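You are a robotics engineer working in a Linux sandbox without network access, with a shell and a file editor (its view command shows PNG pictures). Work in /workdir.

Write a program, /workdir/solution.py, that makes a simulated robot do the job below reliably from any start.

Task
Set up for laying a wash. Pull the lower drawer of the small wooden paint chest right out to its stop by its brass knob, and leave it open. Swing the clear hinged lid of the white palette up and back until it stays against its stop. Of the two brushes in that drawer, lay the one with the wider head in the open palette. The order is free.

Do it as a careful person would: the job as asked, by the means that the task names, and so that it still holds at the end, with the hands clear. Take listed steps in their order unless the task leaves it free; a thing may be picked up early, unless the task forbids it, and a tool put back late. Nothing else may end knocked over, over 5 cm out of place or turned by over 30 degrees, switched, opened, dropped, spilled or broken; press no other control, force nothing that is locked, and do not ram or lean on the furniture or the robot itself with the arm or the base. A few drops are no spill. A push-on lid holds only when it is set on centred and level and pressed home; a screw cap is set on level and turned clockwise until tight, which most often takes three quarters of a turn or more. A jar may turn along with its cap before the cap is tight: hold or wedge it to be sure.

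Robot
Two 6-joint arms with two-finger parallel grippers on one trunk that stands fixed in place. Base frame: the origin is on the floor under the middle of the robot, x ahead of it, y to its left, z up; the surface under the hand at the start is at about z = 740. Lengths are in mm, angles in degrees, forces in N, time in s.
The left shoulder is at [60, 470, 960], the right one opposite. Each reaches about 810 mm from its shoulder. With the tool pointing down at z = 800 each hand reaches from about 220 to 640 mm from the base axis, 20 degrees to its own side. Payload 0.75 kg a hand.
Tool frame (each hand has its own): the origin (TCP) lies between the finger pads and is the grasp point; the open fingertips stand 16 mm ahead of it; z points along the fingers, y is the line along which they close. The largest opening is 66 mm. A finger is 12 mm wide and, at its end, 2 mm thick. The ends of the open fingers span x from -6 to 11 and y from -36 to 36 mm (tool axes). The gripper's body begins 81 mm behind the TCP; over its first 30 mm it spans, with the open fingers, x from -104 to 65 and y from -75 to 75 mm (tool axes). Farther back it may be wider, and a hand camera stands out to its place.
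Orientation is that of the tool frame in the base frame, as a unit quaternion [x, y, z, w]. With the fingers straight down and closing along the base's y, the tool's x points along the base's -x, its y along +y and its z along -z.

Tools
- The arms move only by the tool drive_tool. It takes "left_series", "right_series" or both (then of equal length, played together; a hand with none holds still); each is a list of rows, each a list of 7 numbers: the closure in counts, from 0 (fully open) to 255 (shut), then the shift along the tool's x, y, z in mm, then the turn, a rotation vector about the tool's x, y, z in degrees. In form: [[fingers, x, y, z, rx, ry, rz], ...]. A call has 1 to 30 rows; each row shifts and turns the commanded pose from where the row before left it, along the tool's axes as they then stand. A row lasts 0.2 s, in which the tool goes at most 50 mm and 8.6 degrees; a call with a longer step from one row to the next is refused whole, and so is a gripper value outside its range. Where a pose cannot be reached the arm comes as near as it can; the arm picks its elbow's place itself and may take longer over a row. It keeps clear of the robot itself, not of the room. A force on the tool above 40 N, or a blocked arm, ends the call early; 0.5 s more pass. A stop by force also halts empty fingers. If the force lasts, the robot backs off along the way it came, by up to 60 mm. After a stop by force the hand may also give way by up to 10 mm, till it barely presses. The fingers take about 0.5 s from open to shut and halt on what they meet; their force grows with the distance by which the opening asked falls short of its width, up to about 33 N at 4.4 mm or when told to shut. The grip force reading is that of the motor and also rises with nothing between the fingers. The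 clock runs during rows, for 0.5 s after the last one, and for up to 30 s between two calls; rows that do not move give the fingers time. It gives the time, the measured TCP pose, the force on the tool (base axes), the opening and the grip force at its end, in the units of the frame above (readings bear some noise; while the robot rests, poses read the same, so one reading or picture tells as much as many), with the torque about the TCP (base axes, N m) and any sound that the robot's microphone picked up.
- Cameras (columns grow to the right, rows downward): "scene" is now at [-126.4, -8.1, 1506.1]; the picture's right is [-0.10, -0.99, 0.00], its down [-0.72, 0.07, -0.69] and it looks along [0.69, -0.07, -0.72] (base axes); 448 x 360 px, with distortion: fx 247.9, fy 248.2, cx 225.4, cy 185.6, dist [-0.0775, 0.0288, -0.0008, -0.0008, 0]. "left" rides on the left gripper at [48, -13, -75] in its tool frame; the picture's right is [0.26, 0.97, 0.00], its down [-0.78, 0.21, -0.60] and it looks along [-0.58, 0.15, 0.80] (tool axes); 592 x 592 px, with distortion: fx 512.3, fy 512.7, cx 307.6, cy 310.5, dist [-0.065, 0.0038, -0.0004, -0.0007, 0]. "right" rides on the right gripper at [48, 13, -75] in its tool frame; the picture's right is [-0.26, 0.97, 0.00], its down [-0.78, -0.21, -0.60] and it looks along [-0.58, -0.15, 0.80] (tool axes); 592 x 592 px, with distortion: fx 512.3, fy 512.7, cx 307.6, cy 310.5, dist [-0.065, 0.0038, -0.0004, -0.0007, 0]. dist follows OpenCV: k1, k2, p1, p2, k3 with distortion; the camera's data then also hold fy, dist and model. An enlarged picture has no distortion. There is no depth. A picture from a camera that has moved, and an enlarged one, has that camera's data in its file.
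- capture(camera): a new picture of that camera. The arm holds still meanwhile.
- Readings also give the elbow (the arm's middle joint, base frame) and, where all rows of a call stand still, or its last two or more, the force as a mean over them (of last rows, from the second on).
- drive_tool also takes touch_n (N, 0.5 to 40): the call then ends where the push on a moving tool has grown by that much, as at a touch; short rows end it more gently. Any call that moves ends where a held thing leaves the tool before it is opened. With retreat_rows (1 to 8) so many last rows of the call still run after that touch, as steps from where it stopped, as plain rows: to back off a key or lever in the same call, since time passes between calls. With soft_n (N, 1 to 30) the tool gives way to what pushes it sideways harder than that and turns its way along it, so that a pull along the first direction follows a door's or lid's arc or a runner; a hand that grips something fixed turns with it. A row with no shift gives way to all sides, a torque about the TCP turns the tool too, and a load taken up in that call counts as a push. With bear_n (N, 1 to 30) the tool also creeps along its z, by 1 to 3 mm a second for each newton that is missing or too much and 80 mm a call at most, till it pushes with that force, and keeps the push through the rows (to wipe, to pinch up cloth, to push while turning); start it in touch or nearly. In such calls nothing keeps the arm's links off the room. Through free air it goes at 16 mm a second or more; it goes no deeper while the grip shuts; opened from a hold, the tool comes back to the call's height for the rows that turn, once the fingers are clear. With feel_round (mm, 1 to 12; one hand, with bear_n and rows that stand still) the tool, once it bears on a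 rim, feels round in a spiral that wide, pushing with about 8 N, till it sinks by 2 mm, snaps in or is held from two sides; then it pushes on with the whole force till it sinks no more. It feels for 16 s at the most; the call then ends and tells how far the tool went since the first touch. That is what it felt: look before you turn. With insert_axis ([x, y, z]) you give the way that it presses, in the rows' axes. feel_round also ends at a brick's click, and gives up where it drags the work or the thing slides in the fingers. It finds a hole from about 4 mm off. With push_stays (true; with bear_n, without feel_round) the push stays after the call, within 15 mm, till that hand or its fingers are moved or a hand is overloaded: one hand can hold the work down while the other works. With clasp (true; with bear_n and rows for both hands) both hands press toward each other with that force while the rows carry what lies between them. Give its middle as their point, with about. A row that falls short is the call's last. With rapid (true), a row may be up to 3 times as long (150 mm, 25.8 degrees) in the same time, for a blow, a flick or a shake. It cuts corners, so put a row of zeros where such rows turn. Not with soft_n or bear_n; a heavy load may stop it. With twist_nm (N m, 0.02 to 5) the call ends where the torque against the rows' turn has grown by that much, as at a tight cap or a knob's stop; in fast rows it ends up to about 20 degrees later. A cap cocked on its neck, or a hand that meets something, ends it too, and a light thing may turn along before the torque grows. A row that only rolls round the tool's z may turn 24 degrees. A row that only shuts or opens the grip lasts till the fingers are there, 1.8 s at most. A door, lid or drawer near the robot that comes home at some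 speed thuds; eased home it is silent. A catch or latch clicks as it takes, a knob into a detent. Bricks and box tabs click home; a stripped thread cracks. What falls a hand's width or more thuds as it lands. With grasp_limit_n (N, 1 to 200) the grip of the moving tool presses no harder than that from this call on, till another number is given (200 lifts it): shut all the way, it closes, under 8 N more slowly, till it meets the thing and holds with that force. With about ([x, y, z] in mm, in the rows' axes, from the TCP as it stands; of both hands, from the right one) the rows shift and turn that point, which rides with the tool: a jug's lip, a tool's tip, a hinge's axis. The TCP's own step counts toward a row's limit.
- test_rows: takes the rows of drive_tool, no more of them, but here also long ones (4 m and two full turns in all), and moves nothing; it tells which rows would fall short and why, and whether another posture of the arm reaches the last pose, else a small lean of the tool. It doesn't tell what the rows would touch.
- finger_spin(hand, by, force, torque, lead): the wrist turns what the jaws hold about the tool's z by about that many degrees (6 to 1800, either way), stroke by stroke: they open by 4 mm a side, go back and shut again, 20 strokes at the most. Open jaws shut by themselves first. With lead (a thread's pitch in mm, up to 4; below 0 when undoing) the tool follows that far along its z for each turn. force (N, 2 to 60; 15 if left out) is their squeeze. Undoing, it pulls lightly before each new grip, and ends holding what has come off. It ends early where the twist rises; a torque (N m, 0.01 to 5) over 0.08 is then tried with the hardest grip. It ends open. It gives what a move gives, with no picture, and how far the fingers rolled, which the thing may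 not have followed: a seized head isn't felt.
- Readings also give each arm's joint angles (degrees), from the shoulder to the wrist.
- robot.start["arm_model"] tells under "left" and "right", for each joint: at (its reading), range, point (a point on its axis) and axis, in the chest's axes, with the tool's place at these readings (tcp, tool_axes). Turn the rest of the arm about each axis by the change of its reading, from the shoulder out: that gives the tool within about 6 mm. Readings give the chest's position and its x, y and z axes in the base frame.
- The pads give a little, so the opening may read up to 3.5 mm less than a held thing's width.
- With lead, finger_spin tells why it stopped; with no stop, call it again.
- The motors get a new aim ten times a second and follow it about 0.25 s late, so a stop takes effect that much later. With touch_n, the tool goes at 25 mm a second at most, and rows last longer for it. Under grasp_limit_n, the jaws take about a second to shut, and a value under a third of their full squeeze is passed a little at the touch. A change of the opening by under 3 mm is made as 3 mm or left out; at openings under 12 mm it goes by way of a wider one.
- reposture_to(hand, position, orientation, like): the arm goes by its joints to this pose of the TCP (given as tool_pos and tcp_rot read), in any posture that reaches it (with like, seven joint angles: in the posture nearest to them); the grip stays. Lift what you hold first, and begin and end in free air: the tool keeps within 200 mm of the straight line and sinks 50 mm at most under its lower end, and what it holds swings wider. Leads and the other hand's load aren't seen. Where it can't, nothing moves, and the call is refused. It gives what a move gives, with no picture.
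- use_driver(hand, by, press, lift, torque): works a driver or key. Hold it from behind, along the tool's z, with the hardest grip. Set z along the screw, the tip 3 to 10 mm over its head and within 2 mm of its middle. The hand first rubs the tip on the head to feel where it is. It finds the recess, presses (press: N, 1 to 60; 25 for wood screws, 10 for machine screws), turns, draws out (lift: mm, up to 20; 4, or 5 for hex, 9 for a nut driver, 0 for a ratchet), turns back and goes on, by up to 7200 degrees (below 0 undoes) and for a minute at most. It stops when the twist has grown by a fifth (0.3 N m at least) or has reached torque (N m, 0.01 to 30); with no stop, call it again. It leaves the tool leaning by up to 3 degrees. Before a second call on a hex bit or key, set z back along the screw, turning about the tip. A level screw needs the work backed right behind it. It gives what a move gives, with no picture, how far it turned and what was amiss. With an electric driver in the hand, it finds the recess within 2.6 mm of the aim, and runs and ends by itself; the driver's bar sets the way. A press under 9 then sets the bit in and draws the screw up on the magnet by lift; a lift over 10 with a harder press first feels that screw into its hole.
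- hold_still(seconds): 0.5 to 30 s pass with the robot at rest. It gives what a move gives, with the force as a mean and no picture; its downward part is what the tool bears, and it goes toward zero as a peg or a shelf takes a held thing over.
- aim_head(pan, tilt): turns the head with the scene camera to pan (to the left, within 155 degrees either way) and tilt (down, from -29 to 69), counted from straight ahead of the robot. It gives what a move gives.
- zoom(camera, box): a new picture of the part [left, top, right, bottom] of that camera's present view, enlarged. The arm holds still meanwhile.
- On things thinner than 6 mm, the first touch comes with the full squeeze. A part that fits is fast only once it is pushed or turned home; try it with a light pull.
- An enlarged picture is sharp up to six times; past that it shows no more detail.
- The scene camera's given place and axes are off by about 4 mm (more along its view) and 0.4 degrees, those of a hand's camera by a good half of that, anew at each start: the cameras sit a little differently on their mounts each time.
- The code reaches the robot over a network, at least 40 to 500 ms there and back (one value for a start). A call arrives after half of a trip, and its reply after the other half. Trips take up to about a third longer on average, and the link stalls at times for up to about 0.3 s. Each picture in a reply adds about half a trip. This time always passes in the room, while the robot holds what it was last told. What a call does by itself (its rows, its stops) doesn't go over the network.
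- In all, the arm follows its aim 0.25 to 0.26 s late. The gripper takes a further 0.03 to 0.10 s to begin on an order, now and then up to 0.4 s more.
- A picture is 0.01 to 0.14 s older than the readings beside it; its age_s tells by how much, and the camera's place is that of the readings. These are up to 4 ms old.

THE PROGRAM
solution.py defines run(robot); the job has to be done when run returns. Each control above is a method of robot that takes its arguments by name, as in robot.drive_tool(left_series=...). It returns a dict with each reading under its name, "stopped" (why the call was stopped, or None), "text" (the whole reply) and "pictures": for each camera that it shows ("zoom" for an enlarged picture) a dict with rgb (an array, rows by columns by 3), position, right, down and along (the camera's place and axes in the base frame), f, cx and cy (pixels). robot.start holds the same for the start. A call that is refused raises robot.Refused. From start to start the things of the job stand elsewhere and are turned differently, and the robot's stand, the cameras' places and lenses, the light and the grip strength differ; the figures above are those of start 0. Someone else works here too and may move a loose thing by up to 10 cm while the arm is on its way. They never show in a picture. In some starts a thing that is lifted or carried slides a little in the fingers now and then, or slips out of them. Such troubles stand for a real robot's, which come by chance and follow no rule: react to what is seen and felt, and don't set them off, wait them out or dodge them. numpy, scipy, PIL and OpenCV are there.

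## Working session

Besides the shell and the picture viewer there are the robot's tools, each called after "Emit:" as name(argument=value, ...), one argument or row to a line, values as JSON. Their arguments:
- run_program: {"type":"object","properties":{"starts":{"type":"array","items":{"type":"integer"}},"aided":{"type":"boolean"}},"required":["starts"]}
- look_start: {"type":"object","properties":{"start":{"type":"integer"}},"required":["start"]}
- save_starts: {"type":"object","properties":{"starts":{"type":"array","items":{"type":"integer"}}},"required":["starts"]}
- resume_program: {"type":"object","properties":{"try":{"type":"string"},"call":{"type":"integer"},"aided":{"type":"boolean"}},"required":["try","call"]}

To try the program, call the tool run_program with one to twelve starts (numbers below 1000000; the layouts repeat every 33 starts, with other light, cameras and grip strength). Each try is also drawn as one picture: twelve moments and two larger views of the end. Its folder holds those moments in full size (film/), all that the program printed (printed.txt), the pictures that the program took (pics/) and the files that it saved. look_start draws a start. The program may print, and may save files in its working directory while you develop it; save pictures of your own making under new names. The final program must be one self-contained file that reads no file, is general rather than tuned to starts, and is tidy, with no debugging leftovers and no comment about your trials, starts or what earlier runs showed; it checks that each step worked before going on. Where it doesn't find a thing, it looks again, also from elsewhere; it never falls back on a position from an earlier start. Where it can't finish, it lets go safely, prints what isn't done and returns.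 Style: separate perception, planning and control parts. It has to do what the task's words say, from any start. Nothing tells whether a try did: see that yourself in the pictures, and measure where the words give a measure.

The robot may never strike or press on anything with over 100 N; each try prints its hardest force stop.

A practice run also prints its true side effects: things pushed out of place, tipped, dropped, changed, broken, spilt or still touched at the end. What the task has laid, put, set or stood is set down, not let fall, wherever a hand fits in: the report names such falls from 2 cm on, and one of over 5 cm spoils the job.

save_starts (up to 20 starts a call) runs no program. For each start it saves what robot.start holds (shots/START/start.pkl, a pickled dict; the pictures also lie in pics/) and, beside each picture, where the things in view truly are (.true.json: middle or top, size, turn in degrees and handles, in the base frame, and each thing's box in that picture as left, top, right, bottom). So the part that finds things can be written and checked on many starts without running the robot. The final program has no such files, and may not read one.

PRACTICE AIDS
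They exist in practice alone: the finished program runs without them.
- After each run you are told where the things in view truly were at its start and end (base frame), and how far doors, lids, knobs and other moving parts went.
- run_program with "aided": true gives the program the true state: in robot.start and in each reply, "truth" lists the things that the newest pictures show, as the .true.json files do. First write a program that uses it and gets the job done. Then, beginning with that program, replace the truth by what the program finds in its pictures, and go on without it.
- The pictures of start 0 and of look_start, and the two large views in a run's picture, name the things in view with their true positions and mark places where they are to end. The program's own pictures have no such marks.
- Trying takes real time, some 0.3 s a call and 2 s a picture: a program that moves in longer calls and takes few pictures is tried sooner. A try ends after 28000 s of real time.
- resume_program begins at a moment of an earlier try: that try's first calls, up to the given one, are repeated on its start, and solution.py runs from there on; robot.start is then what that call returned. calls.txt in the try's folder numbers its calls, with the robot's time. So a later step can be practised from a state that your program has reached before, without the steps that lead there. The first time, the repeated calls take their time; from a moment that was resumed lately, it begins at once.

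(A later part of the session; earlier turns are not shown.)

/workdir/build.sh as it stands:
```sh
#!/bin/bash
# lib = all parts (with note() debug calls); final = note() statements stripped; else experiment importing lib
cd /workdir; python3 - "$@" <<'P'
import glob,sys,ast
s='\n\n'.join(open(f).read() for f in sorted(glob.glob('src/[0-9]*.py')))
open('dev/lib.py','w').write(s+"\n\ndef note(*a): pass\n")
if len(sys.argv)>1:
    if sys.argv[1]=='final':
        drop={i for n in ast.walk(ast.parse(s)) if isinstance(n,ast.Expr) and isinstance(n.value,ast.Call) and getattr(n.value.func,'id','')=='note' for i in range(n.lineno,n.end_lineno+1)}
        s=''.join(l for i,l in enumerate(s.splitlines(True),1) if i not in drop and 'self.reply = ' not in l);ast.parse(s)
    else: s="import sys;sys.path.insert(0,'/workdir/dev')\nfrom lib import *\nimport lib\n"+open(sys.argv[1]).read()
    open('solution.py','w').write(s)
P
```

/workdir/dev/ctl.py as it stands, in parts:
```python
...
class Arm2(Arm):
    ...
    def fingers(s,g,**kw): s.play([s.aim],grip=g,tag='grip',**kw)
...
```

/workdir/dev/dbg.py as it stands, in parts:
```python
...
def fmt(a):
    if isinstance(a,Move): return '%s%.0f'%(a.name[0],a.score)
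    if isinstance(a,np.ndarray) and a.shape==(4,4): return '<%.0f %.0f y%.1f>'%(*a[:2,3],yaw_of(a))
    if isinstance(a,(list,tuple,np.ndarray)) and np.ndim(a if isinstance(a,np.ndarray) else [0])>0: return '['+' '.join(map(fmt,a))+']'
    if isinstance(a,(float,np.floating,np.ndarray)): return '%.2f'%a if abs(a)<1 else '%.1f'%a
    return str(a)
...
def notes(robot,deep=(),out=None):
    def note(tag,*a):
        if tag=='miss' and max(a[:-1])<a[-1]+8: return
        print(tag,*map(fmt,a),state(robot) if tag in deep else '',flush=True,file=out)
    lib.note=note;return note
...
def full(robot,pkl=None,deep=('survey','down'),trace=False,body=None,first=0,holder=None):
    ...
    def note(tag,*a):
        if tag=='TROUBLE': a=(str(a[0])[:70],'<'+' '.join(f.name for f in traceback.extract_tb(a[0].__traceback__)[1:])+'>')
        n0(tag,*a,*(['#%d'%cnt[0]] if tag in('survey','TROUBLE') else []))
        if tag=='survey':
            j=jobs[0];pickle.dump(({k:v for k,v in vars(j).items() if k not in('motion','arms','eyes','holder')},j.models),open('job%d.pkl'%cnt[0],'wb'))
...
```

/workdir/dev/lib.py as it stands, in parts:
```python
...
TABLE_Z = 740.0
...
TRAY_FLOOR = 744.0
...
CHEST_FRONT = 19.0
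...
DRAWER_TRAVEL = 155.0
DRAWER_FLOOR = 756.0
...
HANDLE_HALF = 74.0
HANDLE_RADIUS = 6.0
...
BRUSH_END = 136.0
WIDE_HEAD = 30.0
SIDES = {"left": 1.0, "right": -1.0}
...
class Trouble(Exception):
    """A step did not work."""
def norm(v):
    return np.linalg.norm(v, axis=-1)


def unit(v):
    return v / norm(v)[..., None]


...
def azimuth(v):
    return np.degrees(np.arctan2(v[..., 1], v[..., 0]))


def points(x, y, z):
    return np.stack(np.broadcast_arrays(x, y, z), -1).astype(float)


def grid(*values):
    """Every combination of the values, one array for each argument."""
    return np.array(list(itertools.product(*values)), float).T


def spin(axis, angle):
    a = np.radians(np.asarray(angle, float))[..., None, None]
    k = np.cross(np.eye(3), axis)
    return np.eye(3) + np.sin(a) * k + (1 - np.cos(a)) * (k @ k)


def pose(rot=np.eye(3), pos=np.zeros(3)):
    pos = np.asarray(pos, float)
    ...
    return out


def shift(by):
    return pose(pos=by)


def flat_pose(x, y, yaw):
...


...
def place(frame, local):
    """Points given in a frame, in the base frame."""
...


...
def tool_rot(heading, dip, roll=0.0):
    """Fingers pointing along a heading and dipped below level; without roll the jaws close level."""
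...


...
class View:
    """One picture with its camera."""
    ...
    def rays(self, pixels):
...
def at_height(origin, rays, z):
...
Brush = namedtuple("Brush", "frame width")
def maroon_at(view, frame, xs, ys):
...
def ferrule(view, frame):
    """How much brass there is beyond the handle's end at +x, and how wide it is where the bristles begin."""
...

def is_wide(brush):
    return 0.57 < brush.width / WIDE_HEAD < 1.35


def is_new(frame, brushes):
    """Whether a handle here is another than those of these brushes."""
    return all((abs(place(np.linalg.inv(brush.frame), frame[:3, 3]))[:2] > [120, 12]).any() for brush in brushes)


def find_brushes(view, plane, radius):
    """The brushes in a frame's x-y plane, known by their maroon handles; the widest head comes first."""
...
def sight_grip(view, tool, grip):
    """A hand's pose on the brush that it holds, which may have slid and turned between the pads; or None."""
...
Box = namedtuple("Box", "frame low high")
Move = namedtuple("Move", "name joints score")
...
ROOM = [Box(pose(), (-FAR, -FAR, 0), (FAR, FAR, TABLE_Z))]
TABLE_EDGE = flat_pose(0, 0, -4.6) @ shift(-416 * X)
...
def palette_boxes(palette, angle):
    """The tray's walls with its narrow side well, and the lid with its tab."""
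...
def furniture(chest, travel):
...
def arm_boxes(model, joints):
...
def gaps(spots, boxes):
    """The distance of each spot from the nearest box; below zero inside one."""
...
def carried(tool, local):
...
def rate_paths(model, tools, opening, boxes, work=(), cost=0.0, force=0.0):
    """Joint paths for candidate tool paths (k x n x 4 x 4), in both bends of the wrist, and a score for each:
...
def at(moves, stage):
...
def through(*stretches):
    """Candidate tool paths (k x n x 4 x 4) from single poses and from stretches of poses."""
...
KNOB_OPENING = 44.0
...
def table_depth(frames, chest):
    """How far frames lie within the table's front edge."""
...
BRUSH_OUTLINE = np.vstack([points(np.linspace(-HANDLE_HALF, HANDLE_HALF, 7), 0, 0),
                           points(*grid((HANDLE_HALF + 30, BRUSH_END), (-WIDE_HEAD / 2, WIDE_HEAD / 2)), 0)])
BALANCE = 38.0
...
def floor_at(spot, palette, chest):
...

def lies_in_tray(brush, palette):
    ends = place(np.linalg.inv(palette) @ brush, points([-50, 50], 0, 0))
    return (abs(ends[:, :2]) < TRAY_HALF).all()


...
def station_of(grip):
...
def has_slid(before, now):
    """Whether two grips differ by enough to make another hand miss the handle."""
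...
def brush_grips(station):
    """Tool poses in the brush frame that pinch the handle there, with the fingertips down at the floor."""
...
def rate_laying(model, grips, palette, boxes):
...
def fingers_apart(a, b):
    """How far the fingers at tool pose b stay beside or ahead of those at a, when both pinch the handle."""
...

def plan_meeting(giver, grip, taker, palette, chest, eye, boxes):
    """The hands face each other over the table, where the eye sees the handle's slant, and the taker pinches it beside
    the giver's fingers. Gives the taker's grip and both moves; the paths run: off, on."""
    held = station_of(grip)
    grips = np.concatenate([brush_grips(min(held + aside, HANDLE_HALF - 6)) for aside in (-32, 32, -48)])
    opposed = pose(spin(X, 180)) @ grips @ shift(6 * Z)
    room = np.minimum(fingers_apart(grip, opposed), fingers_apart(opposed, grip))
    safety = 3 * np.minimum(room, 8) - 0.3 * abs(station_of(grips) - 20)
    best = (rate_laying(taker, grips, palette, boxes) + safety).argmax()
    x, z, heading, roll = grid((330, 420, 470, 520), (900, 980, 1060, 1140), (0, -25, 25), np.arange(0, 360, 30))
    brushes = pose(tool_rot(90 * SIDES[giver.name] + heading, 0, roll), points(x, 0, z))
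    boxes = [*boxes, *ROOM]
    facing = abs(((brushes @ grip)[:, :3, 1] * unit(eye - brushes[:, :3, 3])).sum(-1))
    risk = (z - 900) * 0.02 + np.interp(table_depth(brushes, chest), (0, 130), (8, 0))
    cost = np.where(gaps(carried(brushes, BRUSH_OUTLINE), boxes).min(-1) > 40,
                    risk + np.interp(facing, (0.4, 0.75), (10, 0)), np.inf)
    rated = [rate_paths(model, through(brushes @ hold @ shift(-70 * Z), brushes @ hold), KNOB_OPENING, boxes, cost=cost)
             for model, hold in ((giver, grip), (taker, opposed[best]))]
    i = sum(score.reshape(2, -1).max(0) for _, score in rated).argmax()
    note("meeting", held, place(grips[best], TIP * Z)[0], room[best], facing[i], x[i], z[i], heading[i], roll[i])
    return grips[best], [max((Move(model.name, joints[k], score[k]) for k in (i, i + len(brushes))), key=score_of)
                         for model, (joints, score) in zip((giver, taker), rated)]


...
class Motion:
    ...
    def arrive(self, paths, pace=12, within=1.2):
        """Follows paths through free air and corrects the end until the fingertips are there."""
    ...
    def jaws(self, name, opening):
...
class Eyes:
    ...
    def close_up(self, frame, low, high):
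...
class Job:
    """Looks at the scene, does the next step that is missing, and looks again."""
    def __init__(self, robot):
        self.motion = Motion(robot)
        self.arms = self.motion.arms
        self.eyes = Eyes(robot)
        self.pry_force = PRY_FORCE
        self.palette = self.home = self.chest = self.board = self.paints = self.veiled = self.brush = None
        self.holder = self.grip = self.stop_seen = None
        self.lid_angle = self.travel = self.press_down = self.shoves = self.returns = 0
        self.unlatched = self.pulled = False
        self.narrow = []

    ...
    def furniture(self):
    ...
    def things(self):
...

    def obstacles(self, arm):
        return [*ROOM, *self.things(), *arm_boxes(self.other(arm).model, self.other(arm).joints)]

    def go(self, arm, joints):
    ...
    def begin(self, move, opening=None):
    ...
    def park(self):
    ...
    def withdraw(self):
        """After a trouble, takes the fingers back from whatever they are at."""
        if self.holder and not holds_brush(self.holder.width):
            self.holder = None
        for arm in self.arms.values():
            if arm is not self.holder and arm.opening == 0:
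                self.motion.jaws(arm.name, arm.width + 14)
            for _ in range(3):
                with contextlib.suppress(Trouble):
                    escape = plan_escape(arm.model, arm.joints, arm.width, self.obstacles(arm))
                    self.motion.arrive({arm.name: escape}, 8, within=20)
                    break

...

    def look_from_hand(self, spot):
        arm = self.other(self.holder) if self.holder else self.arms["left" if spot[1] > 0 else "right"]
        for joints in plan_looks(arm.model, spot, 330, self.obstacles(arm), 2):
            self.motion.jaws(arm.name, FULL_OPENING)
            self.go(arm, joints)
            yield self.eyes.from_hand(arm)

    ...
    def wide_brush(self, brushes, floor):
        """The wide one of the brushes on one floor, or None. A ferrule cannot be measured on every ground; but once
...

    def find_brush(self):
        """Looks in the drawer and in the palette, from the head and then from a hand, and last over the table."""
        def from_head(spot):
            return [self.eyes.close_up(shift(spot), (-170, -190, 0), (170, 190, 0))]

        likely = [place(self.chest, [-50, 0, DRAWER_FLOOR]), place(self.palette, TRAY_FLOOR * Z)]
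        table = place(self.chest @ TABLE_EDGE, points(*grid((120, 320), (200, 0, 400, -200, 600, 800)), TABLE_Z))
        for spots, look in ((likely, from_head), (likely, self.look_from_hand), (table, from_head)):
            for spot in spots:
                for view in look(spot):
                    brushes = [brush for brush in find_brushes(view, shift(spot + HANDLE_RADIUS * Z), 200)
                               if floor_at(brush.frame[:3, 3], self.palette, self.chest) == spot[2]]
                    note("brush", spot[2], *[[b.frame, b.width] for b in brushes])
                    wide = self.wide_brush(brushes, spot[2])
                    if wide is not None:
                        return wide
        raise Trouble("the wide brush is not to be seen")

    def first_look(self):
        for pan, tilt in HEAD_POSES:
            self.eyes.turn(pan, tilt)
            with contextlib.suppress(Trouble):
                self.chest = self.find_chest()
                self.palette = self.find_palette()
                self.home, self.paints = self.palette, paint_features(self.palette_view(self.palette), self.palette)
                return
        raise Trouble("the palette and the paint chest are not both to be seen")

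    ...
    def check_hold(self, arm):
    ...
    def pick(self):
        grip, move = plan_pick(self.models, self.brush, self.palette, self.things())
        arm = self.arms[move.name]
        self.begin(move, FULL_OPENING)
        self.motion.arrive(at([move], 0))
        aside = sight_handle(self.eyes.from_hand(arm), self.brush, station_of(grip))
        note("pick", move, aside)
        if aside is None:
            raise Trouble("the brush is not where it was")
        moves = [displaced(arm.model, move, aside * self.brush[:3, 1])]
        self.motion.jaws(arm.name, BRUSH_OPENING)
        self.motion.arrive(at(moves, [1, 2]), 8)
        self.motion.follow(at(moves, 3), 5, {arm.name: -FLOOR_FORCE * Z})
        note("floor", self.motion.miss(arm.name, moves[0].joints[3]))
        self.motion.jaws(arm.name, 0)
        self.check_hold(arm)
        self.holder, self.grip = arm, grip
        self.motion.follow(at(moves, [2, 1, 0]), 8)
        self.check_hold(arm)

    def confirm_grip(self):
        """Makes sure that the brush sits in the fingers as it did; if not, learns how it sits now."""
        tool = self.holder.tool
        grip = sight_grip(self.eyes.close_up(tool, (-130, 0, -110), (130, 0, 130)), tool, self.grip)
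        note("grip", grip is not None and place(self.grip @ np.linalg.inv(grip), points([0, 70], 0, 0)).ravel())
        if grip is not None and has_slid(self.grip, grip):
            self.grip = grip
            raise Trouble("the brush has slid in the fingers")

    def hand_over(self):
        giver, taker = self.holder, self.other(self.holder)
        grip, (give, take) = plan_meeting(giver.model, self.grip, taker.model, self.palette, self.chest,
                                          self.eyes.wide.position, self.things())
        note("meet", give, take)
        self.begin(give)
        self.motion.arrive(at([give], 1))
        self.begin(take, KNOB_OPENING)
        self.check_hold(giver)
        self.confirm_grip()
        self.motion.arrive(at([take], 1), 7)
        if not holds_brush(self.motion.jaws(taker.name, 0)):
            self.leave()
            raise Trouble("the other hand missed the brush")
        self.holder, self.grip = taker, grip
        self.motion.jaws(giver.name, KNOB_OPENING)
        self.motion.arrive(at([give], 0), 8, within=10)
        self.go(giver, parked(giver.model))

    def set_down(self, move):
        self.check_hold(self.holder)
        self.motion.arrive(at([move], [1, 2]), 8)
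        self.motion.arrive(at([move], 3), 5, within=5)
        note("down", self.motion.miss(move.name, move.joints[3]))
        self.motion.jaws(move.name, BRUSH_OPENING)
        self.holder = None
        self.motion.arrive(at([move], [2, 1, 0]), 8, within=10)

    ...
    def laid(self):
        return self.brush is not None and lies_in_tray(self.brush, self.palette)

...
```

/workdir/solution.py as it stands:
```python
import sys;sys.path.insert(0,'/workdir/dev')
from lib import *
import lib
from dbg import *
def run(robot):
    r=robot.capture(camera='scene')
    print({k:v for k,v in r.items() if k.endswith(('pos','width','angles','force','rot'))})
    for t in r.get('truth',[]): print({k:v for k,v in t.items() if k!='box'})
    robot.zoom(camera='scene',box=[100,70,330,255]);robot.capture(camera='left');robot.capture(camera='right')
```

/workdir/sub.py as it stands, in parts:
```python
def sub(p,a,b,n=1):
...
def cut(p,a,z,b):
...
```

```bash
cd /workdir; python3 - <<'E'
from sub import *
# A + B: planning
cut(P,'def plan_meeting(',None,'''def lead_in(tools):
    return through(tools @ shift(-70 * Z), tools)


def taking_grips(taker, grip, palette, boxes):
    """Grips beside the giver's fingers: as they will lay the brush, as they are taken from the handle's other side,
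    and what each is worth."""
    grips = np.concatenate([brush_grips(min(station_of(grip) + aside, HANDLE_HALF - 6)) for aside in (-32, 32, -48)])
    opposed = pose(spin(X, 180)) @ grips @ shift(6 * Z)
    room = np.minimum(fingers_apart(grip, opposed), fingers_apart(opposed, grip))
    safety = 3 * np.minimum(room, 8) - 0.3 * abs(station_of(grips) - 20)
    return grips, opposed, rate_laying(taker, grips, palette, boxes) + safety


def plan_meeting(giver, grip, taker, palette, chest, eye, boxes):
    """The hands face each other over the table, where the eye sees the handle's slant, and the taker pinches it beside
    the giver's fingers. Gives the taker's grip and both moves; the paths run: off, on."""
    grips, opposed, worth = taking_grips(taker, grip, palette, boxes)
    best = worth.argmax()
    x, z, heading, roll = grid((330, 420, 470, 520), (900, 980, 1060, 1140), (0, -25, 25), np.arange(0, 360, 30))
    brushes = pose(tool_rot(90 * SIDES[giver.name] + heading, 0, roll), points(x, 0, z))
    boxes = [*boxes, *ROOM]
    facing = abs(((brushes @ grip)[:, :3, 1] * unit(eye - brushes[:, :3, 3])).sum(-1))
    risk = (z - 900) * 0.02 + np.interp(table_depth(brushes, chest), (0, 130), (8, 0))
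    swept = carried(lead_in(brushes @ grip) @ np.linalg.inv(grip), BRUSH_OUTLINE)
    cost = np.where(gaps(swept, boxes).min((1, 2)) > 40, risk + np.interp(facing, (0.4, 0.75), (10, 0)), np.inf)
    rated = [rate_paths(model, lead_in(brushes @ hold), KNOB_OPENING, boxes, cost=cost)
             for model, hold in ((giver, grip), (taker, opposed[best]))]
    i = sum(score.reshape(2, -1).max(0) for _, score in rated).argmax()
    note("meeting", station_of(grip), station_of(grips[best]), worth[best], facing[i], x[i], z[i], heading[i], roll[i])
    return grips[best], [max((Move(model.name, joints[k], score[k]) for k in (i, i + len(brushes))), key=score_of)
                         for model, (joints, score) in zip((giver, taker), rated)]


def plan_take(taker, start, brush, grip, palette, boxes):
    """The taker's grip and move for a brush that has slid in the giver's fingers, wherever that has left it."""
    grips, opposed, worth = taking_grips(taker, grip, palette, boxes)
    cost = np.where(worth > worth.max() - 12, -worth, np.inf)
    joints, score = rate_paths(taker, lead_in(brush @ opposed), KNOB_OPENING, [*boxes, *ROOM], cost=cost)
    i = (score - 0.1 * np.nan_to_num(abs(joints[:, 0] - start).max(1))).argmax()
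    return grips[i % len(grips)], Move(taker.name, joints[i], score[i])
''')
sub(P,'''def lies_in_tray(''','''def brush_box(brush):
    return Box(brush, (-HANDLE_HALF, -WIDE_HEAD / 2, -HANDLE_RADIUS), (BRUSH_END, WIDE_HEAD / 2, HANDLE_RADIUS))


def resting_brush(eye, ends, chest, boxes):
    """The pose of a brush whose handle's ends lie on the lines of sight to these spots: the one in which the handle
    has its length, and the brush rests on something on either side of its balance."""
    heights = TABLE_Z + np.arange(0, 110, 2)
    tail, neck = (at_height(eye, end - eye, z[:, None]) for end, z in zip(ends, grid(heights, heights)))
    along = unit(neck - tail)
    brushes = pose(spin(Z, azimuth(along)) @ spin(Y, -np.degrees(np.arcsin(along[:, 2]))), neck - HANDLE_HALF * along)
    stations = np.arange(-HANDLE_HALF, BRUSH_END, 5)
    floors = [*ROOM, Box(chest, (CHEST_FRONT - DRAWER_TRAVEL, -186, 0), (CHEST_FRONT, 186, DRAWER_FLOOR))]
    room = gaps(carried(brushes, points(stations, 0, 0)), [*boxes, *floors]) - 5
    misfit = points(norm(neck - tail) - 2 * HANDLE_HALF, room[:, stations < BALANCE].min(1),
                    room[:, stations > BALANCE].min(1))
    note("rest", misfit[norm(misfit).argmin()], tail[norm(misfit).argmin()], neck[norm(misfit).argmin()])
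    return brushes[norm(misfit).argmin()]


def lies_in_tray(''')
# C: perception
sub(V,'''def is_wide(brush):''','''def sight_ends(view, line):
    """Where the thin end and the ferrule's end of a handle show along this frame's x, however the brush slopes."""
    xs = np.arange(-200, 201.0)
    maroon = ndimage.gaussian_filter(np.nan_to_num(maroon_at(view, line, xs, np.arange(-16, 17.0))), 0.7)
    ridge = maroon[:, 9:-9].max(1) - np.maximum(maroon[:, 0], maroon[:, -1])
    run = np.cumsum(np.sign(ridge - 0.4 * np.percentile(ridge, 85)))
    last = (run - np.minimum.accumulate(run)).argmax()
    ends = line @ flat_pose(xs[[run[:last + 1].argmin(), last]], 0, np.array([180, 0]))
    return sorted(ends, key=lambda end: ferrule(view, end @ shift(-HANDLE_HALF * X))[0])


def is_wide(brush):''')
sub(V,'''    ends = line @ flat_pose(xs[[run[:last + 1].argmin(), last]], 0, np.array([180, 0]))
    return sorted(ends, key=lambda end: ferrule(view, end @ shift(-HANDLE_HALF * X))[0])
''','''    ends = line @ flat_pose(xs[[run[:last + 1].argmin(), last]], 0, np.array([180, 0]))
    return [end[:3, 3] for end in sorted(ends, key=lambda end: ferrule(view, end @ shift(-HANDLE_HALF * X))[0])]
''')
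# job
cut(J,'    def find_brush(self):','    def first_look(self):','''    def find_brush(self):
        """Looks in the drawer and in the palette, from the head and then from a hand."""
        likely = place(self.chest, [-50, 0, DRAWER_FLOOR]), place(self.palette, TRAY_FLOOR * Z)
        for look, spot in itertools.product((lambda spot: [self.view_of(spot)], self.look_from_hand), likely):
            for view in look(spot):
                brushes = [brush for brush in find_brushes(view, shift(spot + HANDLE_RADIUS * Z), 200)
                           if floor_at(brush.frame[:3, 3], self.palette, self.chest) == spot[2]]
                note("brush", spot[2], *[[b.frame, b.width] for b in brushes])
                wide = self.wide_brush(brushes, spot[2])
                if wide is not None:
                    return wide
        return self.find_fallen_brush()

    def find_fallen_brush(self):
        """Looks all over the table, where a brush may also lean on the drawer or on the palette."""
        self.park()
        for spot in place(self.chest @ TABLE_EDGE, points(*grid((120, 320), (200, 0, 400, -200, 600, 800)), TABLE_Z)):
            for line, _ in find_brushes(self.view_of(spot), shift(spot + HANDLE_RADIUS * Z), 200):
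                view = self.view_of(line[:3, 3])
                frame = resting_brush(view.position, sight_ends(view, line), self.chest, self.things())
                note("fallen", line, frame, ferrule(view, frame))
                if is_new(frame, self.narrow) and is_wide(Brush(frame, ferrule(view, frame)[1])):
                    return frame
        raise Trouble("the wide brush is not to be seen")

''')
sub(J,'''    def look_from_hand(self, spot):''','''    def view_of(self, spot):
        return self.eyes.close_up(shift(spot), (-170, -190, 0), (170, 190, 0))

    def look_from_hand(self, spot):''')
sub(J,'''    def obstacles(self, arm):
        return [*ROOM, *self.things(), *arm_boxes(self.other(arm).model, self.other(arm).joints)]
''','''    def held_brush(self):
        return self.holder.tool @ np.linalg.inv(self.grip)

    def obstacles(self, arm):
        other = self.other(arm)
        load = [brush_box(self.held_brush())] if other is self.holder else []
        return [*ROOM, *self.things(), *arm_boxes(other.model, other.joints), *load]
''')
sub(J,'''        self.unlatched = self.pulled = False
''','''        self.unlatched = self.pulled = self.released = False
''')
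sub(J,"        self.holder, self.grip = arm, grip\n","        self.holder, self.grip, self.released = arm, grip, False\n")
cut(J,'    def confirm_grip(self):','    def hand_over(self):','''    def grip_holds(self):
        """Whether the brush sits in the fingers as it did; if not, learns how it sits now."""
        self.check_hold(self.holder)
        tool = self.holder.tool
        grip = sight_grip(self.eyes.close_up(tool, (-130, 0, -110), (130, 0, 130)), tool, self.grip)
        note("grip", grip is not None and place(self.grip @ np.linalg.inv(grip), points([0, 70], 0, 0)).ravel())
        if grip is None or not has_slid(self.grip, grip):
            return True
        self.grip = grip
        return False

''')
sub(J,'''        self.check_hold(giver)
        self.confirm_grip()
''','''        if not self.grip_holds():
            grip, take = plan_take(taker.model, taker.joints, self.held_brush(), self.grip, self.palette, self.things())
            note("take", take, take.joints[0] - taker.joints)
            self.begin(take)
            if not self.grip_holds():
                raise Trouble("the brush keeps sliding in the fingers")
''')
sub(J,'''        self.check_hold(self.holder)
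        self.motion.arrive(at([move], [1, 2]), 8)
''','''        self.check_hold(self.holder)
        self.motion.arrive(at([move], [1, 2]), 8)
        self.check_hold(self.holder)
''')
sub(J,'''        self.holder = None
        self.motion.arrive(at([move], [2, 1, 0]), 8, within=10)''','''        self.holder, self.released = None, True
        self.motion.arrive(at([move], [2, 1, 0]), 8, within=10)''')
sub(J,'''        return self.brush is not None and lies_in_tray(self.brush, self.palette)''','''        """A brush that has fallen into the palette may lie anyhow, and does not count as laid."""
        return self.released and self.brush is not None and lies_in_tray(self.brush, self.palette)''')
E
./build.sh
cat > dev/t_lean.py <<'E'
from dbg import *
import json,sys
from PIL import Image
def load(f):
    d=json.load(open(f[:-4]+'.json'));d['rgb']=np.array(Image.open(f).convert('RGB'));return View(d)
notes(None)
chest=flat_pose(0,0,0)
E
ls runs/127_start333/pics | head -8; cat runs/127_start333/pics/353_zoom.json; grep -n "def scene" -A22 dev/t_all.py
```

```text
000_left.json
000_left.png
000_right.json
000_right.png
000_scene.json
000_scene.png
006_scene.json
006_scene.png
{"position": [-131.4, 6.8, 1498.5], "right": [0.0888, -0.996, 0.0], "down": [-0.7851, -0.07, -0.6154], "along": [0.613, 0.0547, -0.7882], "f": 1047.0, "cx": 105.4, "cy": 211.8, "age_s": 0.025}8:def scene(s,k):
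9-    ms,dp,dy,dc=S[(5*s+k)%len(S)];p,c=frames(s)
10-    return ms,shift(dp)@p@flat_pose(0,0,dy),shift(dc)@c
11-def one(a):
12-    s,k=a;ms,p,c=scene(s,k);B=furniture(c,0);t=time.time()
13-    o='%2d/%d %4.0f %4.0f %4.0f '%(s,k,*p[:2,3],yaw_of(p))
14-    try:
15-        e=plan_open_place(ms,p,p,c,B);o+='end'+rel(e,p)
16-        y=plan_pry_place(ms,p,e,c,B,F);o+=' pry'+rel(y,p)
17-        e=plan_open_place(ms,y,p,c,B);o+=' end'+rel(e,p)+' d%.0f room%.0f'%(apart(e,p)[0],room_to_open(e,c))
18-        o+=' | pry '+sc(plan_pry(ms,y,B,F))+(lambda r:' %s '%('DRAWER1' if r[0] else 'lid1')+sc(r[1]))(plan_opening(ms,e,c))
19-        for a,b in ((p,y),(y,e)):
20-            if sum(apart(a,b))>1:o+=' shove '+sc(plan_shove(ms,a,b,B))
21-    except Trouble as x: o+=' FAIL '+str(x)
22-    return o+' %.0fs'%(time.time()-t)
23-if __name__=='__main__':
24-    from multiprocessing import Pool
25-    for r in Pool(2).imap(one,[(s,k) for s in [int(a) for a in sys.argv[1:]] or range(33) for k in range(K0,K0+K)]): print(r,flush=True)
```

```bash
cd /workdir; cat > dev/t_lean.py <<'E'
from dbg import *
import json,sys,time
from PIL import Image
def load(f):
    d=json.load(open(f[:-4]+'.json'));d['rgb']=np.array(Image.open(f).convert('RGB'));return View(d)
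notes(None)
chest=flat_pose(627.4,-250.3,5.0);palette=flat_pose(395,185,-125)
things=[*furniture(chest,155),*palette_boxes(palette,109)]
for n in (353,347,348,354,327):
    v=load('/workdir/runs/127_start333/pics/%d_zoom.png'%n);spot=at_height(v.position,v.rays(v.size/2),TABLE_Z+6)
    for line,w in find_brushes(v,shift(spot),200):
        t=time.time();e=sight_ends(v,line);f=resting_brush(v.position,e,chest,things)
        print(n,fmt(line),w,'ends',e,'mid',place(f,[31,0,0]),'axis',f[:3,0].round(2).tolist(),ferrule(v,f),'%.1fs'%(time.time()-t))
E
cd dev; python3 t_lean.py; (SLID=1 python3 t_over.py 32 3 7 9 13 20 24 26 2>&1 | cut -c1-260)
```

```text
rest [-3.3 -0.51 -0.27] [485.2 -114.7 820.0] [351.2 -124.4 766.0] 
353 <450 -128 y180.0> 16.0 ends [array([ 552.4, -128. ,  746. ]), array([ 364.4, -128. ,  746. ])] mid [ 391.  -121.5  782. ] axis [-0.93, -0.07, -0.37] (np.float32(0.21498805), np.float64(18.0)) 0.2s
rest [-4.0 1.7 -20.0] [562.8 -144.6 798.0] [622.1 -266.8 750.0] 
353 <624 -246 y-84.0> 0.0 ends [array([ 614.3, -155.9,  746. ]), array([ 626.1, -268.2,  746. ])] mid [ 604.4 -230.3  764.3] axis [0.41, -0.85, -0.33] (np.float32(0.0), np.float64(18.0)) 0.2s
rest [1.4 -8.9 -0.63] [509.1 -123.0 772.0] [361.1 -126.6 752.0] 
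347 <450 -128 y180.0> 16.4 ends [array([ 532. , -127.6,  746. ]), array([ 365. , -127.6,  746. ])] mid [ 403.7 -125.5  757.8] axis [-0.99, -0.02, -0.13] (np.float32(0.20489013), np.float64(17.4)) 0.2s
rest [-1.0 -10.0 -1.3] [511.1 -125.8 752.0] [364.3 -126.9 746.0] 
348 <453 -127 y180.0> 17.999999999999993 ends [array([ 516.3, -126.9,  746. ]), array([ 364.3, -126.9,  746. ])] mid [ 407.3 -126.5  747.8] axis [-1.0, -0.01, -0.04] (np.float32(0.17687151), np.float64(17.4)) 0.2s
rest [5.0 -0.87 2.1] [601.7 -153.0 760.0] [613.8 -305.5 764.0] 
354 <624 -239 y-84.0> 15.0 ends [array([ 615.6, -156. ,  746. ]), array([ 632.1, -313.1,  746. ])] mid [ 610.4 -262.6  762.9] axis [0.08, -1.0, 0.03] (np.float32(0.071975335), np.float64(15.0)) 0.2s
rest [-3.3 -0.51 -0.27] [485.3 -113.8 820.0] [351.4 -123.4 766.0] 
354 <455 -127 y180.0> 15.0 ends [array([ 552.6, -127. ,  746. ]), array([ 364.6, -127. ,  746. ])] mid [ 391.2 -120.6  782. ] axis [-0.93, -0.07, -0.37] (np.float32(0.18846466), np.float64(19.0)) 0.2s
rest [-2.4 -0.81 -0.14] [486.0 -114.3 820.0] [351.1 -124.0 766.0] 
327 <454 -128 y180.0> 14.0 ends [array([ 553.3, -127.6,  746. ]), array([ 364.3, -127.6,  746. ])] mid [ 391.  -121.1  782. ] axis [-0.93, -0.07, -0.37] (np.float32(0.039056614), np.float64(13.0)) 0.2s
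rest [3.1 -0.92 2.1] [602.2 -154.8 760.0] [614.1 -305.4 764.0] 
327 <624 -237 y-84.0> 13.399999999999999 ends [array([ 616.1, -157.9,  746. ]), array([ 632.4, -313.1,  746. ])] mid [ 610.7 -262.5  762.9] axis [0.08, -1.0, 0.03] (np.float32(0.078110844), np.float64(14.0)) 0.2s
32/0  Done 45s M[face0.95 x420 z1060 h-25 r120]18/19 | hand x184 y-58..187 z1079 end(194,187,1079) len603 | move x192 y150..359 z1090 end(210,357,750) len635
 3/0  Done 45s M[face0.79 x420 z900 h25 r270]23/23 | hand x183 y-42..227 z967 end(183,227,900) len563 | move x172 y222..443 z947 end(173,441,750) len515
 7/0  Done 35s M[face0.94 x420 z1060 h-25 r120]19/19 | hand x159 y-49..187 z1121 end(192,187,1079) len684 | move x153 y168..355 z1088 end(154,355,750) len695
 9/0  Done 7s | move x170 y-32..359 z1023 end(195,328,750) len921
13/0  Done 37s M[face0.78 x420 z900 h-25 r90]23/22 | hand x206 y52..199 z1045 end(235,192,900) len687 | move x143 y142..324 z1012 end(195,324,750) len798
20/0  Done 33s M[face0.97 x520 z900 h25 r300]22/23 | hand x181 y-30..230 z1148 end(186,230,881) len948 | move x123 y226..424 z983 end(146,423,750) len580
24/0  Done 35s M[face0.99 x420 z900 h25 r300]22/23 | hand x137 y-69..236 z1071 end(141,236,881) len834 | move x95 y230..428 z976 end(146,427,750) len594
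26/0  Done 11s | move x96 y-25..231 z869 end(96,231,750) len476
```

```bash
cd /workdir/dev; sed -i "s/ferrule(v,f),'%.1fs'/[round(float(ferrule(v,f@shift(d*X))[1])) for d in (0,4,8,12)],'%.1fs'/" t_lean.py; python3 t_lean.py | grep -v ^rest | sed 's/ends.*mid/mid/'; cat e_wait.py; grep -h "^brush" ../runs/106*/notes.txt ../runs/114*/notes.txt | head -20
```

```text
353 <450 -128 y180.0> 16.0 mid [ 391.  -121.5  782. ] axis [-0.93, -0.07, -0.37] [18, 20, 31, 31] 0.2s
353 <624 -246 y-84.0> 0.0 mid [ 604.4 -230.3  764.3] axis [0.41, -0.85, -0.33] [18, 13, 8, 0] 0.2s
347 <450 -128 y180.0> 16.4 mid [ 403.7 -125.5  757.8] axis [-0.99, -0.02, -0.13] [17, 19, 21, 32] 0.2s
348 <453 -127 y180.0> 17.999999999999993 mid [ 407.3 -126.5  747.8] axis [-1.0, -0.01, -0.04] [17, 19, 20, 27] 0.2s
354 <624 -239 y-84.0> 15.0 mid [ 610.4 -262.6  762.9] axis [0.08, -1.0, 0.03] [15, 15, 15, 15] 0.2s
354 <455 -127 y180.0> 15.0 mid [ 391.2 -120.6  782. ] axis [-0.93, -0.07, -0.37] [19, 21, 31, 32] 0.2s
327 <454 -128 y180.0> 14.0 mid [ 391.  -121.1  782. ] axis [-0.93, -0.07, -0.37] [13, 0, 0, 0] 0.2s
327 <624 -237 y-84.0> 13.399999999999999 mid [ 610.7 -262.5  762.9] axis [0.08, -1.0, 0.03] [14, 14, 14, 15] 0.2s
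from dbg import *
def run(robot):
    seen=set()
    cg=Job.confirm_grip;sd=Job.set_down;sv=Job.survey
    def cg2(s):
        cg(s)
        if 'g' not in seen: seen.add('g');raise Trouble('test: at the meeting')
    def sd2(s,m):
        if 'd' not in seen: seen.add('d');raise Trouble('test: over the palette')
        sd(s,m)
    def sv2(s):
        sv(s)
        if s.holder: s.eyes.overview();lib.note('waiting',s.holder.name,s.holder.tool[:3,3],s.holder.width)
    Job.confirm_grip,Job.set_down,Job.survey=cg2,sd2,sv2
    full(robot)
brush 756.0 [<717 -233 y-84.0> 14.0] 
brush 744.0 
brush 756.0 [<717 -231 y-84.0> 12.0] 
brush 756.0 [<716 -229 y-84.0> 18.0] 
brush 756.0 [<717 -233 y-84.0> 14.0] 
brush 744.0 
brush 756.0 [<717 -231 y-84.0> 12.0] 
brush 756.0 [<716 -229 y-84.0> 23.0] 
brush 756.0 [<717 -233 y-84.0> 14.0] 
brush 744.0 
brush 756.0 [<717 -231 y-84.0> 13.0] 
brush 756.0 [<716 -229 y-84.0> 12.0] 
brush 744.0 
brush 744.0 
brush 740.0 
brush 740.0 
brush 740.0 
brush 740.0 
brush 740.0 [<473 454 y178.0> 20.0] 
brush 756.0 [<717 -233 y-84.0> 14.0] 
```

```bash
cd /workdir; python3 - <<'E'
from sub import *
sub(V,'''def is_new(frame, brushes):''','''def has_wide_head(view, frame):
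    """On the bare table the bristles show too, and tell more than the ferrule alone."""
    return 0.65 < ferrule(view, frame @ shift(10 * X))[1] / WIDE_HEAD < 1.35


def is_new(frame, brushes):''')
sub(J,"is_wide(Brush(frame, ferrule(view, frame)[1]))","has_wide_head(view, frame)")
sub(J,'''note("fallen", line, frame, ferrule(view, frame))''','''note("fallen", line, frame, ferrule(view, frame @ shift(10 * X)))''')
E
cat > dev/e_drop.py <<'E'
from dbg import *
def run(robot):
    seen=set();sd=Job.set_down
    def sd2(s,m):
        if not seen:
            seen.add(1);s.motion.arrive(at([m],1),8);s.motion.jaws(m.name,40);lib.note('TEST drop into the tray')
        sd(s,m)
    Job.set_down=sd2
    full(robot,deep=('survey','down','meet','grip'))
E
./build.sh dev/e_drop.py
```

```text
(no output)
```

Emit:
run_program(
  starts=[329,333,328,296],
  aided=true,
)

```text
start 329: the program ran to its end; ended at 1080 s after 357 calls; force stops 0; side effects: wide wash brush was let fall 5 cm into its place; picture: runs/131_start329/film.png
truly, at the start (base frame, mm): lower paint drawer middle [784.0, -191.0, 769.0], slid to 0.0 (shut 0.0, open 155.0); palette lid middle [444.0, 141.0, 784.0], turned to -0.0 degrees (shut 0.0, open 109.0); palette middle [444.0, 138.0, 756.0], turned 83.0 degrees
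truly, at the end (base frame, mm): lower paint drawer middle [628.0, -208.0, 769.0], slid to 153.7 (shut 0.0, open 155.0); palette lid middle [477.0, -27.0, 853.0], turned to 109.0 degrees (shut 0.0, open 109.0); wide wash brush middle [442.0, 160.0, 750.0], turned 160.0 degrees; palette middle [443.0, 150.0, 756.0], turned 101.0 degrees
truly, parts that move: lower paint drawer slides from 0 (shut) to 155 (open) mm: 0 at the start, 0 to 155 on the way, 153.7 at the end; palette lid turns from 0 (shut) to 109 (open) degrees: -0 at the start, -0 to 109 on the way, 109 at the end; upper paint drawer slides from 0 (shut) to 155 (open) mm: 0 at the start, 0 to 0 on the way, 0 at the end
Trouble: the brush is not between the fingers
Done.

start 333: the program ran to its end; ended at 871 s after 329 calls; force stops 0; side effects: wash brush was dropped, not set down; wide wash brush was let fall 5 cm into its place; picture: runs/131_start333/film.png
truly, at the start (base frame, mm): lower paint drawer middle [734.0, -241.0, 769.0], slid to 0.0 (shut 0.0, open 155.0); palette lid middle [391.0, 177.0, 784.0], turned to -0.0 degrees (shut 0.0, open 109.0); palette middle [392.0, 180.0, 756.0], turned -113.0 degrees
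truly, at the end (base frame, mm): lower paint drawer middle [577.0, -257.0, 769.0], slid to 154.9 (shut 0.0, open 155.0); palette lid middle [502.0, 335.0, 853.0], turned to 109.0 degrees (shut 0.0, open 109.0); wide wash brush middle [384.0, 192.0, 750.0], turned 146.0 degrees; palette middle [399.0, 187.0, 756.0], turned -125.0 degrees
truly, parts that move: lower paint drawer slides from 0 (shut) to 155 (open) mm: 0 at the start, 0 to 155 on the way, 154.9 at the end; palette lid turns from 0 (shut) to 109 (open) degrees: -0 at the start, -0 to 109 on the way, 109 at the end; upper paint drawer slides from 0 (shut) to 155 (open) mm: 0 at the start, 0 to 0 on the way, 0 at the end; easel frame turns from 0 (shut) to 7 (open) degrees: 0 at the start, 0 to 0 on the way, 0 at the end
Trouble: the brush is not between the fingers
Done.

start 328: the program ran to its end; ended at 797 s after 287 calls; force stops 0; side effects: wash brush was dropped, not set down; wide wash brush was let fall 6 cm into its place; picture: runs/131_start328/film.png
truly, at the start (base frame, mm): lower paint drawer middle [835.0, -240.0, 769.0], slid to 0.0 (shut 0.0, open 155.0); palette lid middle [556.0, 156.0, 784.0], turned to -0.0 degrees (shut 0.0, open 109.0); palette middle [555.0, 159.0, 756.0], turned -62.0 degrees
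truly, at the end (base frame, mm): lower paint drawer middle [679.0, -254.0, 769.0], slid to 154.1 (shut 0.0, open 155.0); palette lid middle [477.0, 317.0, 853.0], turned to 109.0 degrees (shut 0.0, open 109.0); wide wash brush middle [539.0, 152.0, 751.0], turned 13.0 degrees; palette middle [558.0, 156.0, 756.0], turned -63.0 degrees
truly, parts that move: lower paint drawer slides from 0 (shut) to 155 (open) mm: 0 at the start, 0 to 155 on the way, 154.1 at the end; palette lid turns from 0 (shut) to 109 (open) degrees: -0 at the start, -0 to 109 on the way, 109 at the end; upper paint drawer slides from 0 (shut) to 155 (open) mm: 0 at the start, 0 to 0 on the way, 0 at the end
Trouble: the brush is not between the fingers
Done.

start 296: the program ran to its end; ended at 1048 s after 356 calls; force stops 0; side effects: wide wash brush was let fall 5 cm into its place; picture: runs/131_start296/film.png
truly, at the start (base frame, mm): lower paint drawer middle [784.0, -191.0, 769.0], slid to 0.0 (shut 0.0, open 155.0); palette lid middle [444.0, 141.0, 784.0], turned to -0.0 degrees (shut 0.0, open 109.0); palette middle [444.0, 138.0, 756.0], turned 83.0 degrees
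truly, at the end (base frame, mm): lower paint drawer middle [626.0, -209.0, 769.0], slid to 154.9 (shut 0.0, open 155.0); palette lid middle [480.0, -22.0, 853.0], turned to 109.0 degrees (shut 0.0, open 109.0); wide wash brush middle [457.0, 156.0, 750.0], turned 162.0 degrees; palette middle [443.0, 155.0, 756.0], turned 102.0 degrees
truly, parts that move: lower paint drawer slides from 0 (shut) to 155 (open) mm: 0 at the start, 0 to 155 on the way, 154.9 at the end; palette lid turns from 0 (shut) to 109 (open) degrees: -0 at the start, -0 to 109 on the way, 109 at the end; upper paint drawer slides from 0 (shut) to 155 (open) mm: 0 at the start, 0 to 0 on the way, 0 at the end
Trouble: the brush is not between the fingers
Done.
```

```bash
cd /workdir; for s in 329 333 328 296; do echo == $s; awk '/^pick/{f=1} f' runs/131_start$s/notes.txt | grep -v "^confirm\|^share\|^stop" | cut -c1-190; done
```

```text
== 329
pick r8 -4.5 
floor [-3.2 -1.9 -0.16] 
hold right 9.5 
hold right 9.5 
meeting 39.2 7.2 44.8 0.91 420.0 1060.0 0.00 120.0 
meet r19 l19 T[442 150 756 y101.0 t0 lid 109.0 dr 153.7]
hold right 9.2 
grip [-4.7 -1.1 5.4 62.6 2.9 -13.5] T[442 150 756 y101.0 t0 lid 109.0 dr 153.7]
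take l68 [2.1 -4.8 5.5 4.1 6.9 -4.6] 
hold right 9.2 
grip [-0.00 -0.00 -0.00 70.0 -0.00 -0.00] T[442 150 756 y101.0 t0 lid 109.0 dr 153.7]
lay l25 
TEST drop into the tray 
hold left 39.8 
TROUBLE the brush is not between the fingers <move_brush sd2 set_down check_hold> #307 
clear 128.9 
travel 0.24 0.04 
survey <438 152 y101.4> <666 -198 y5.0> 109.0 153.0 #316 T[442 150 756 y101.0 t0 lid 109.0 dr 153.7]
brush 756.0 [<652 -183 y-82.0> 12.0] 
brush 744.0 [<509 141 y168.0> 8.4] 
sight 0.60 0.00 
pick l24 -2.0 
floor [-4.1 1.8 -1.9] 
hold left 10.5 
hold left 10.5 
lay l25 
hold left 10.5 
hold left 10.5 
down [-0.85 1.8 -1.8] T[443 150 756 y101.0 t0 lid 109.0 dr 153.7]
clear 127.9 
travel 0.24 0.04 
survey <438 152 y101.4> <666 -198 y5.0> 109.0 153.0 #352 T[443 150 756 y101.0 t0 lid 109.0 dr 153.7]
brush 756.0 [<652 -183 y-82.0> 12.0] 
brush 744.0 [<470 151 y160.0> 2.8] 
== 333
pick r9 -6.5 
floor [-2.7 -1.1 -1.8] 
hold right 9.4 
hold right 9.2 
meeting 39.2 7.2 45.1 0.78 420.0 900.0 25.0 270.0 
meet r22 l23 T[396 184 756 y-125.0 t0 lid 109.0 dr 154.9]
hold right 9.2 
grip [-12.0 -0.09 0.41 58.0 0.42 -2.0] T[396 184 756 y-125.0 t0 lid 109.0 dr 154.9]
lay l25 
TEST drop into the tray 
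hold left 39.8 
TROUBLE the brush is not between the fingers <move_brush sd2 set_down check_hold> #279 
clear 131.0 
travel 0.23 0.02 
survey <395 185 y-124.3> <625 -248 y5.3> 109.0 156.0 #290 T[396 184 756 y-125.0 t0 lid 109.0 dr 154.9]
brush 756.0 [<607 -233 y-84.0> 13.8] 
brush 744.0 [<422 174 y142.0> 22.0] 
sight 0.73 0.00 
pick l25 -2.0 
floor [-2.5 1.2 -0.32] 
hold left 10.5 
hold left 10.5 
lay l25 
hold left 10.5 
hold left 10.5 
down [0.32 -1.4 0.78] T[399 187 756 y-125.0 t0 lid 109.0 dr 154.9]
clear 129.8 
travel 0.23 0.02 
survey <398 188 y-124.4> <625 -248 y5.3> 109.0 156.0 #324 T[399 187 756 y-125.0 t0 lid 109.0 dr 154.9]
brush 756.0 [<607 -233 y-84.0> 14.0] 
brush 744.0 [<409 173 y146.0> 22.0] 
== 328
pick r3 2.0 
floor [0.44 -0.07 2.9] 
hold right 9.2 
hold right 9.2 
meeting 39.2 7.2 44.0 0.79 470.0 980.0 -25.0 300.0 
meet r22 l20 T[557 157 756 y-63.0 t0 lid 109.0 dr 154.1]
hold right 9.2 
grip False T[557 157 756 y-63.0 t0 lid 109.0 dr 154.1]
lay l24 
TEST drop into the tray 
hold left 39.6 
TROUBLE the brush is not between the fingers <move_brush sd2 set_down check_hold> #232 
clear 126.8 
travel 0.24 0.04 
survey <567 162 y-63.4> <730 -247 y4.3> 109.0 157.0 #242 T[557 157 756 y-63.0 t0 lid 109.0 dr 154.1]
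brush 756.0 [<714 -229 y-84.0> 13.4] 
brush 744.0 [<513 132 y18.0> 25.4] 
sight 0.61 -0.02 
pick l24 0.00 
floor [1.4 -0.81 4.4] 
hold left 10.4 
hold left 10.4 
lay l24 
hold left 10.4 
hold left 10.4 
down [-0.20 0.28 2.8] T[558 156 756 y-63.0 t0 lid 109.0 dr 154.1]
clear 125.9 
travel 0.22 0.04 
survey <568 161 y-63.4> <730 -247 y4.3> 109.0 155.0 #282 T[558 156 756 y-63.0 t0 lid 109.0 dr 154.1]
brush 756.0 [<714 -229 y-84.0> 14.0] 
brush 744.0 [<519 151 y14.0> 24.0] 
== 296
pick r6 -7.5 
floor [-2.3 -0.41 0.98] 
hold right 9.5 
hold right 9.5 
meeting 39.2 7.2 44.8 0.91 420.0 1060.0 0.00 120.0 
meet r19 l19 T[441 152 756 y102.0 t0 lid 109.0 dr 154.9]
hold right 9.5 
grip [1.8 1.3 -5.9 71.7 1.8 -8.3] T[441 152 756 y102.0 t0 lid 109.0 dr 154.9]
take l66 [0.10 -1.8 3.3 2.9 0.23 -2.5] 
hold right 9.5 
grip [0.00 -0.00 -0.00 70.0 -0.00 -0.00] T[441 152 756 y102.0 t0 lid 109.0 dr 154.9]
lay l25 
TEST drop into the tray 
hold left 40.0 
TROUBLE the brush is not between the fingers <move_brush sd2 set_down check_hold> #309 
clear 125.6 
travel 0.26 0.03 
survey <441 137 y101.6> <667 -211 y5.0> 109.0 153.0 #318 T[441 152 756 y102.0 t0 lid 109.0 dr 154.9]
brush 756.0 [<652 -198 y-84.0> 15.0] 
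brush 744.0 [<493 132 y164.0> 33.4] 
sight 0.68 0.00 
pick l25 -1.0 
floor [-3.7 2.7 -1.4] 
hold left 10.6 
hold left 10.6 
lay l25 
hold left 10.6 
hold left 10.6 
down [-1.6 2.1 -1.1] T[443 155 756 y102.0 t0 lid 109.0 dr 154.9]
clear 124.5 
travel 0.25 0.04 
survey <443 139 y101.5> <667 -211 y5.0> 109.0 153.0 #351 T[443 155 756 y102.0 t0 lid 109.0 dr 154.9]
brush 756.0 [<652 -198 y-84.0> 15.0] 
brush 744.0 [<490 130 y162.0> 30.4] 
```

```bash
cd /workdir; cat > dev/e_lean.py <<'E'
from dbg import *
def run(robot): full(robot,'131_start333/job290.pkl',deep=('survey','down','floor'))
E
./build.sh dev/e_lean.py; sed -n 274,280p runs/127_start333/calls.txt
```

```text
274 781.8 s drive_tool
275 783.2 s drive_tool
276 785.3 s drive_tool
277 788.7 s drive_tool
278 792.9 s drive_tool
279 793.0 s zoom
280 793.2 s zoom
```

Emit:
resume_program(
  try="127_start333",
  call=278,
  aided=true,
)

```text
start 333: the program crashed; ended at 793 s after 1 calls; force stops 0; side effects: wash brush was dropped, not set down; wide wash brush was let fall 11 cm into its place; picture: runs/132_start333/film.png
truly, at the start (base frame, mm): lower paint drawer middle [734.0, -241.0, 769.0], slid to 0.0 (shut 0.0, open 155.0); palette lid middle [391.0, 177.0, 784.0], turned to -0.0 degrees (shut 0.0, open 109.0); palette middle [392.0, 180.0, 756.0], turned -113.0 degrees
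truly, at the end (base frame, mm): lower paint drawer middle [577.0, -256.0, 769.0], slid to 154.9 (shut 0.0, open 155.0); palette lid middle [498.0, 333.0, 853.0], turned to 109.0 degrees (shut 0.0, open 109.0); wide wash brush middle [391.0, -122.0, 779.0], turned -177.0 degrees; palette middle [395.0, 185.0, 756.0], turned -125.0 degrees
truly, parts that move: lower paint drawer slides from 0 (shut) to 155 (open) mm: 0 at the start, 0 to 155 on the way, 154.9 at the end; palette lid turns from 0 (shut) to 109 (open) degrees: -0 at the start, -0 to 109 on the way, 109 at the end; upper paint drawer slides from 0 (shut) to 155 (open) mm: 0 at the start, 0 to 0 on the way, 0 at the end; bucket handle turns from -36 (shut) to 100 (open) degrees: -36 at the start, -36 to -36 on the way, -36 at the end; easel frame turns from 0 (shut) to 7 (open) degrees: 0 at the start, 0 to 0 on the way, 0 at the end
Traceback (most recent call last):
  File "solution.py", line 5, in run
    def run(robot): full(robot,'131_start333/job290.pkl',deep=('survey','down','floor'))
                    ~~~~^^^^^^^^^^^^^^^^^^^^^^^^^^^^^^^^^^^^^^^^^^^^^^^^^^^^^^^^^^^^^^^^
  File "/workdir/dev/dbg.py", line 67, in full
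    else: lib.run(R())
          ~~~~~~~^^^^^
  File "/workdir/dev/lib.py", line 2135, in run
    job = Job(robot)
  File "/workdir/dev/dbg.py", line 43, in i2
    d,ms=pickle.load(open('/workdir/runs/'+pkl,'rb'));vars(self).update(d)
                     ~~~~^^^^^^^^^^^^^^^^^^^^^^^^^^^
FileNotFoundError: [Errno 2] No such file or directory: '/workdir/runs/131_start333/job290.pkl'
```

```bash
cd /workdir; ls runs/131_start333; ls runs/131_start329 runs/131_start328 | head -40
```

```text
calls.txt
film
film.png
job120.pkl
job154.pkl
job16.pkl
job192.pkl
job229.pkl
job291.pkl
job325.pkl
job50.pkl
job88.pkl
notes.txt
pics
printed.txt
solution.py
runs/131_start328:
calls.txt
film
film.png
job118.pkl
job150.pkl
job16.pkl
job185.pkl
job243.pkl
job283.pkl
job47.pkl
job82.pkl
notes.txt
pics
printed.txt
solution.py

runs/131_start329:
calls.txt
film
film.png
job124.pkl
job156.pkl
job16.pkl
job185.pkl
job221.pkl
job259.pkl
job317.pkl
job353.pkl
job53.pkl
job91.pkl
notes.txt
pics
printed.txt
solution.py
```

```bash
cd /workdir; sed -i 's/job290/job291/' dev/e_lean.py; ./build.sh dev/e_lean.py
```

```text
(no output)
```

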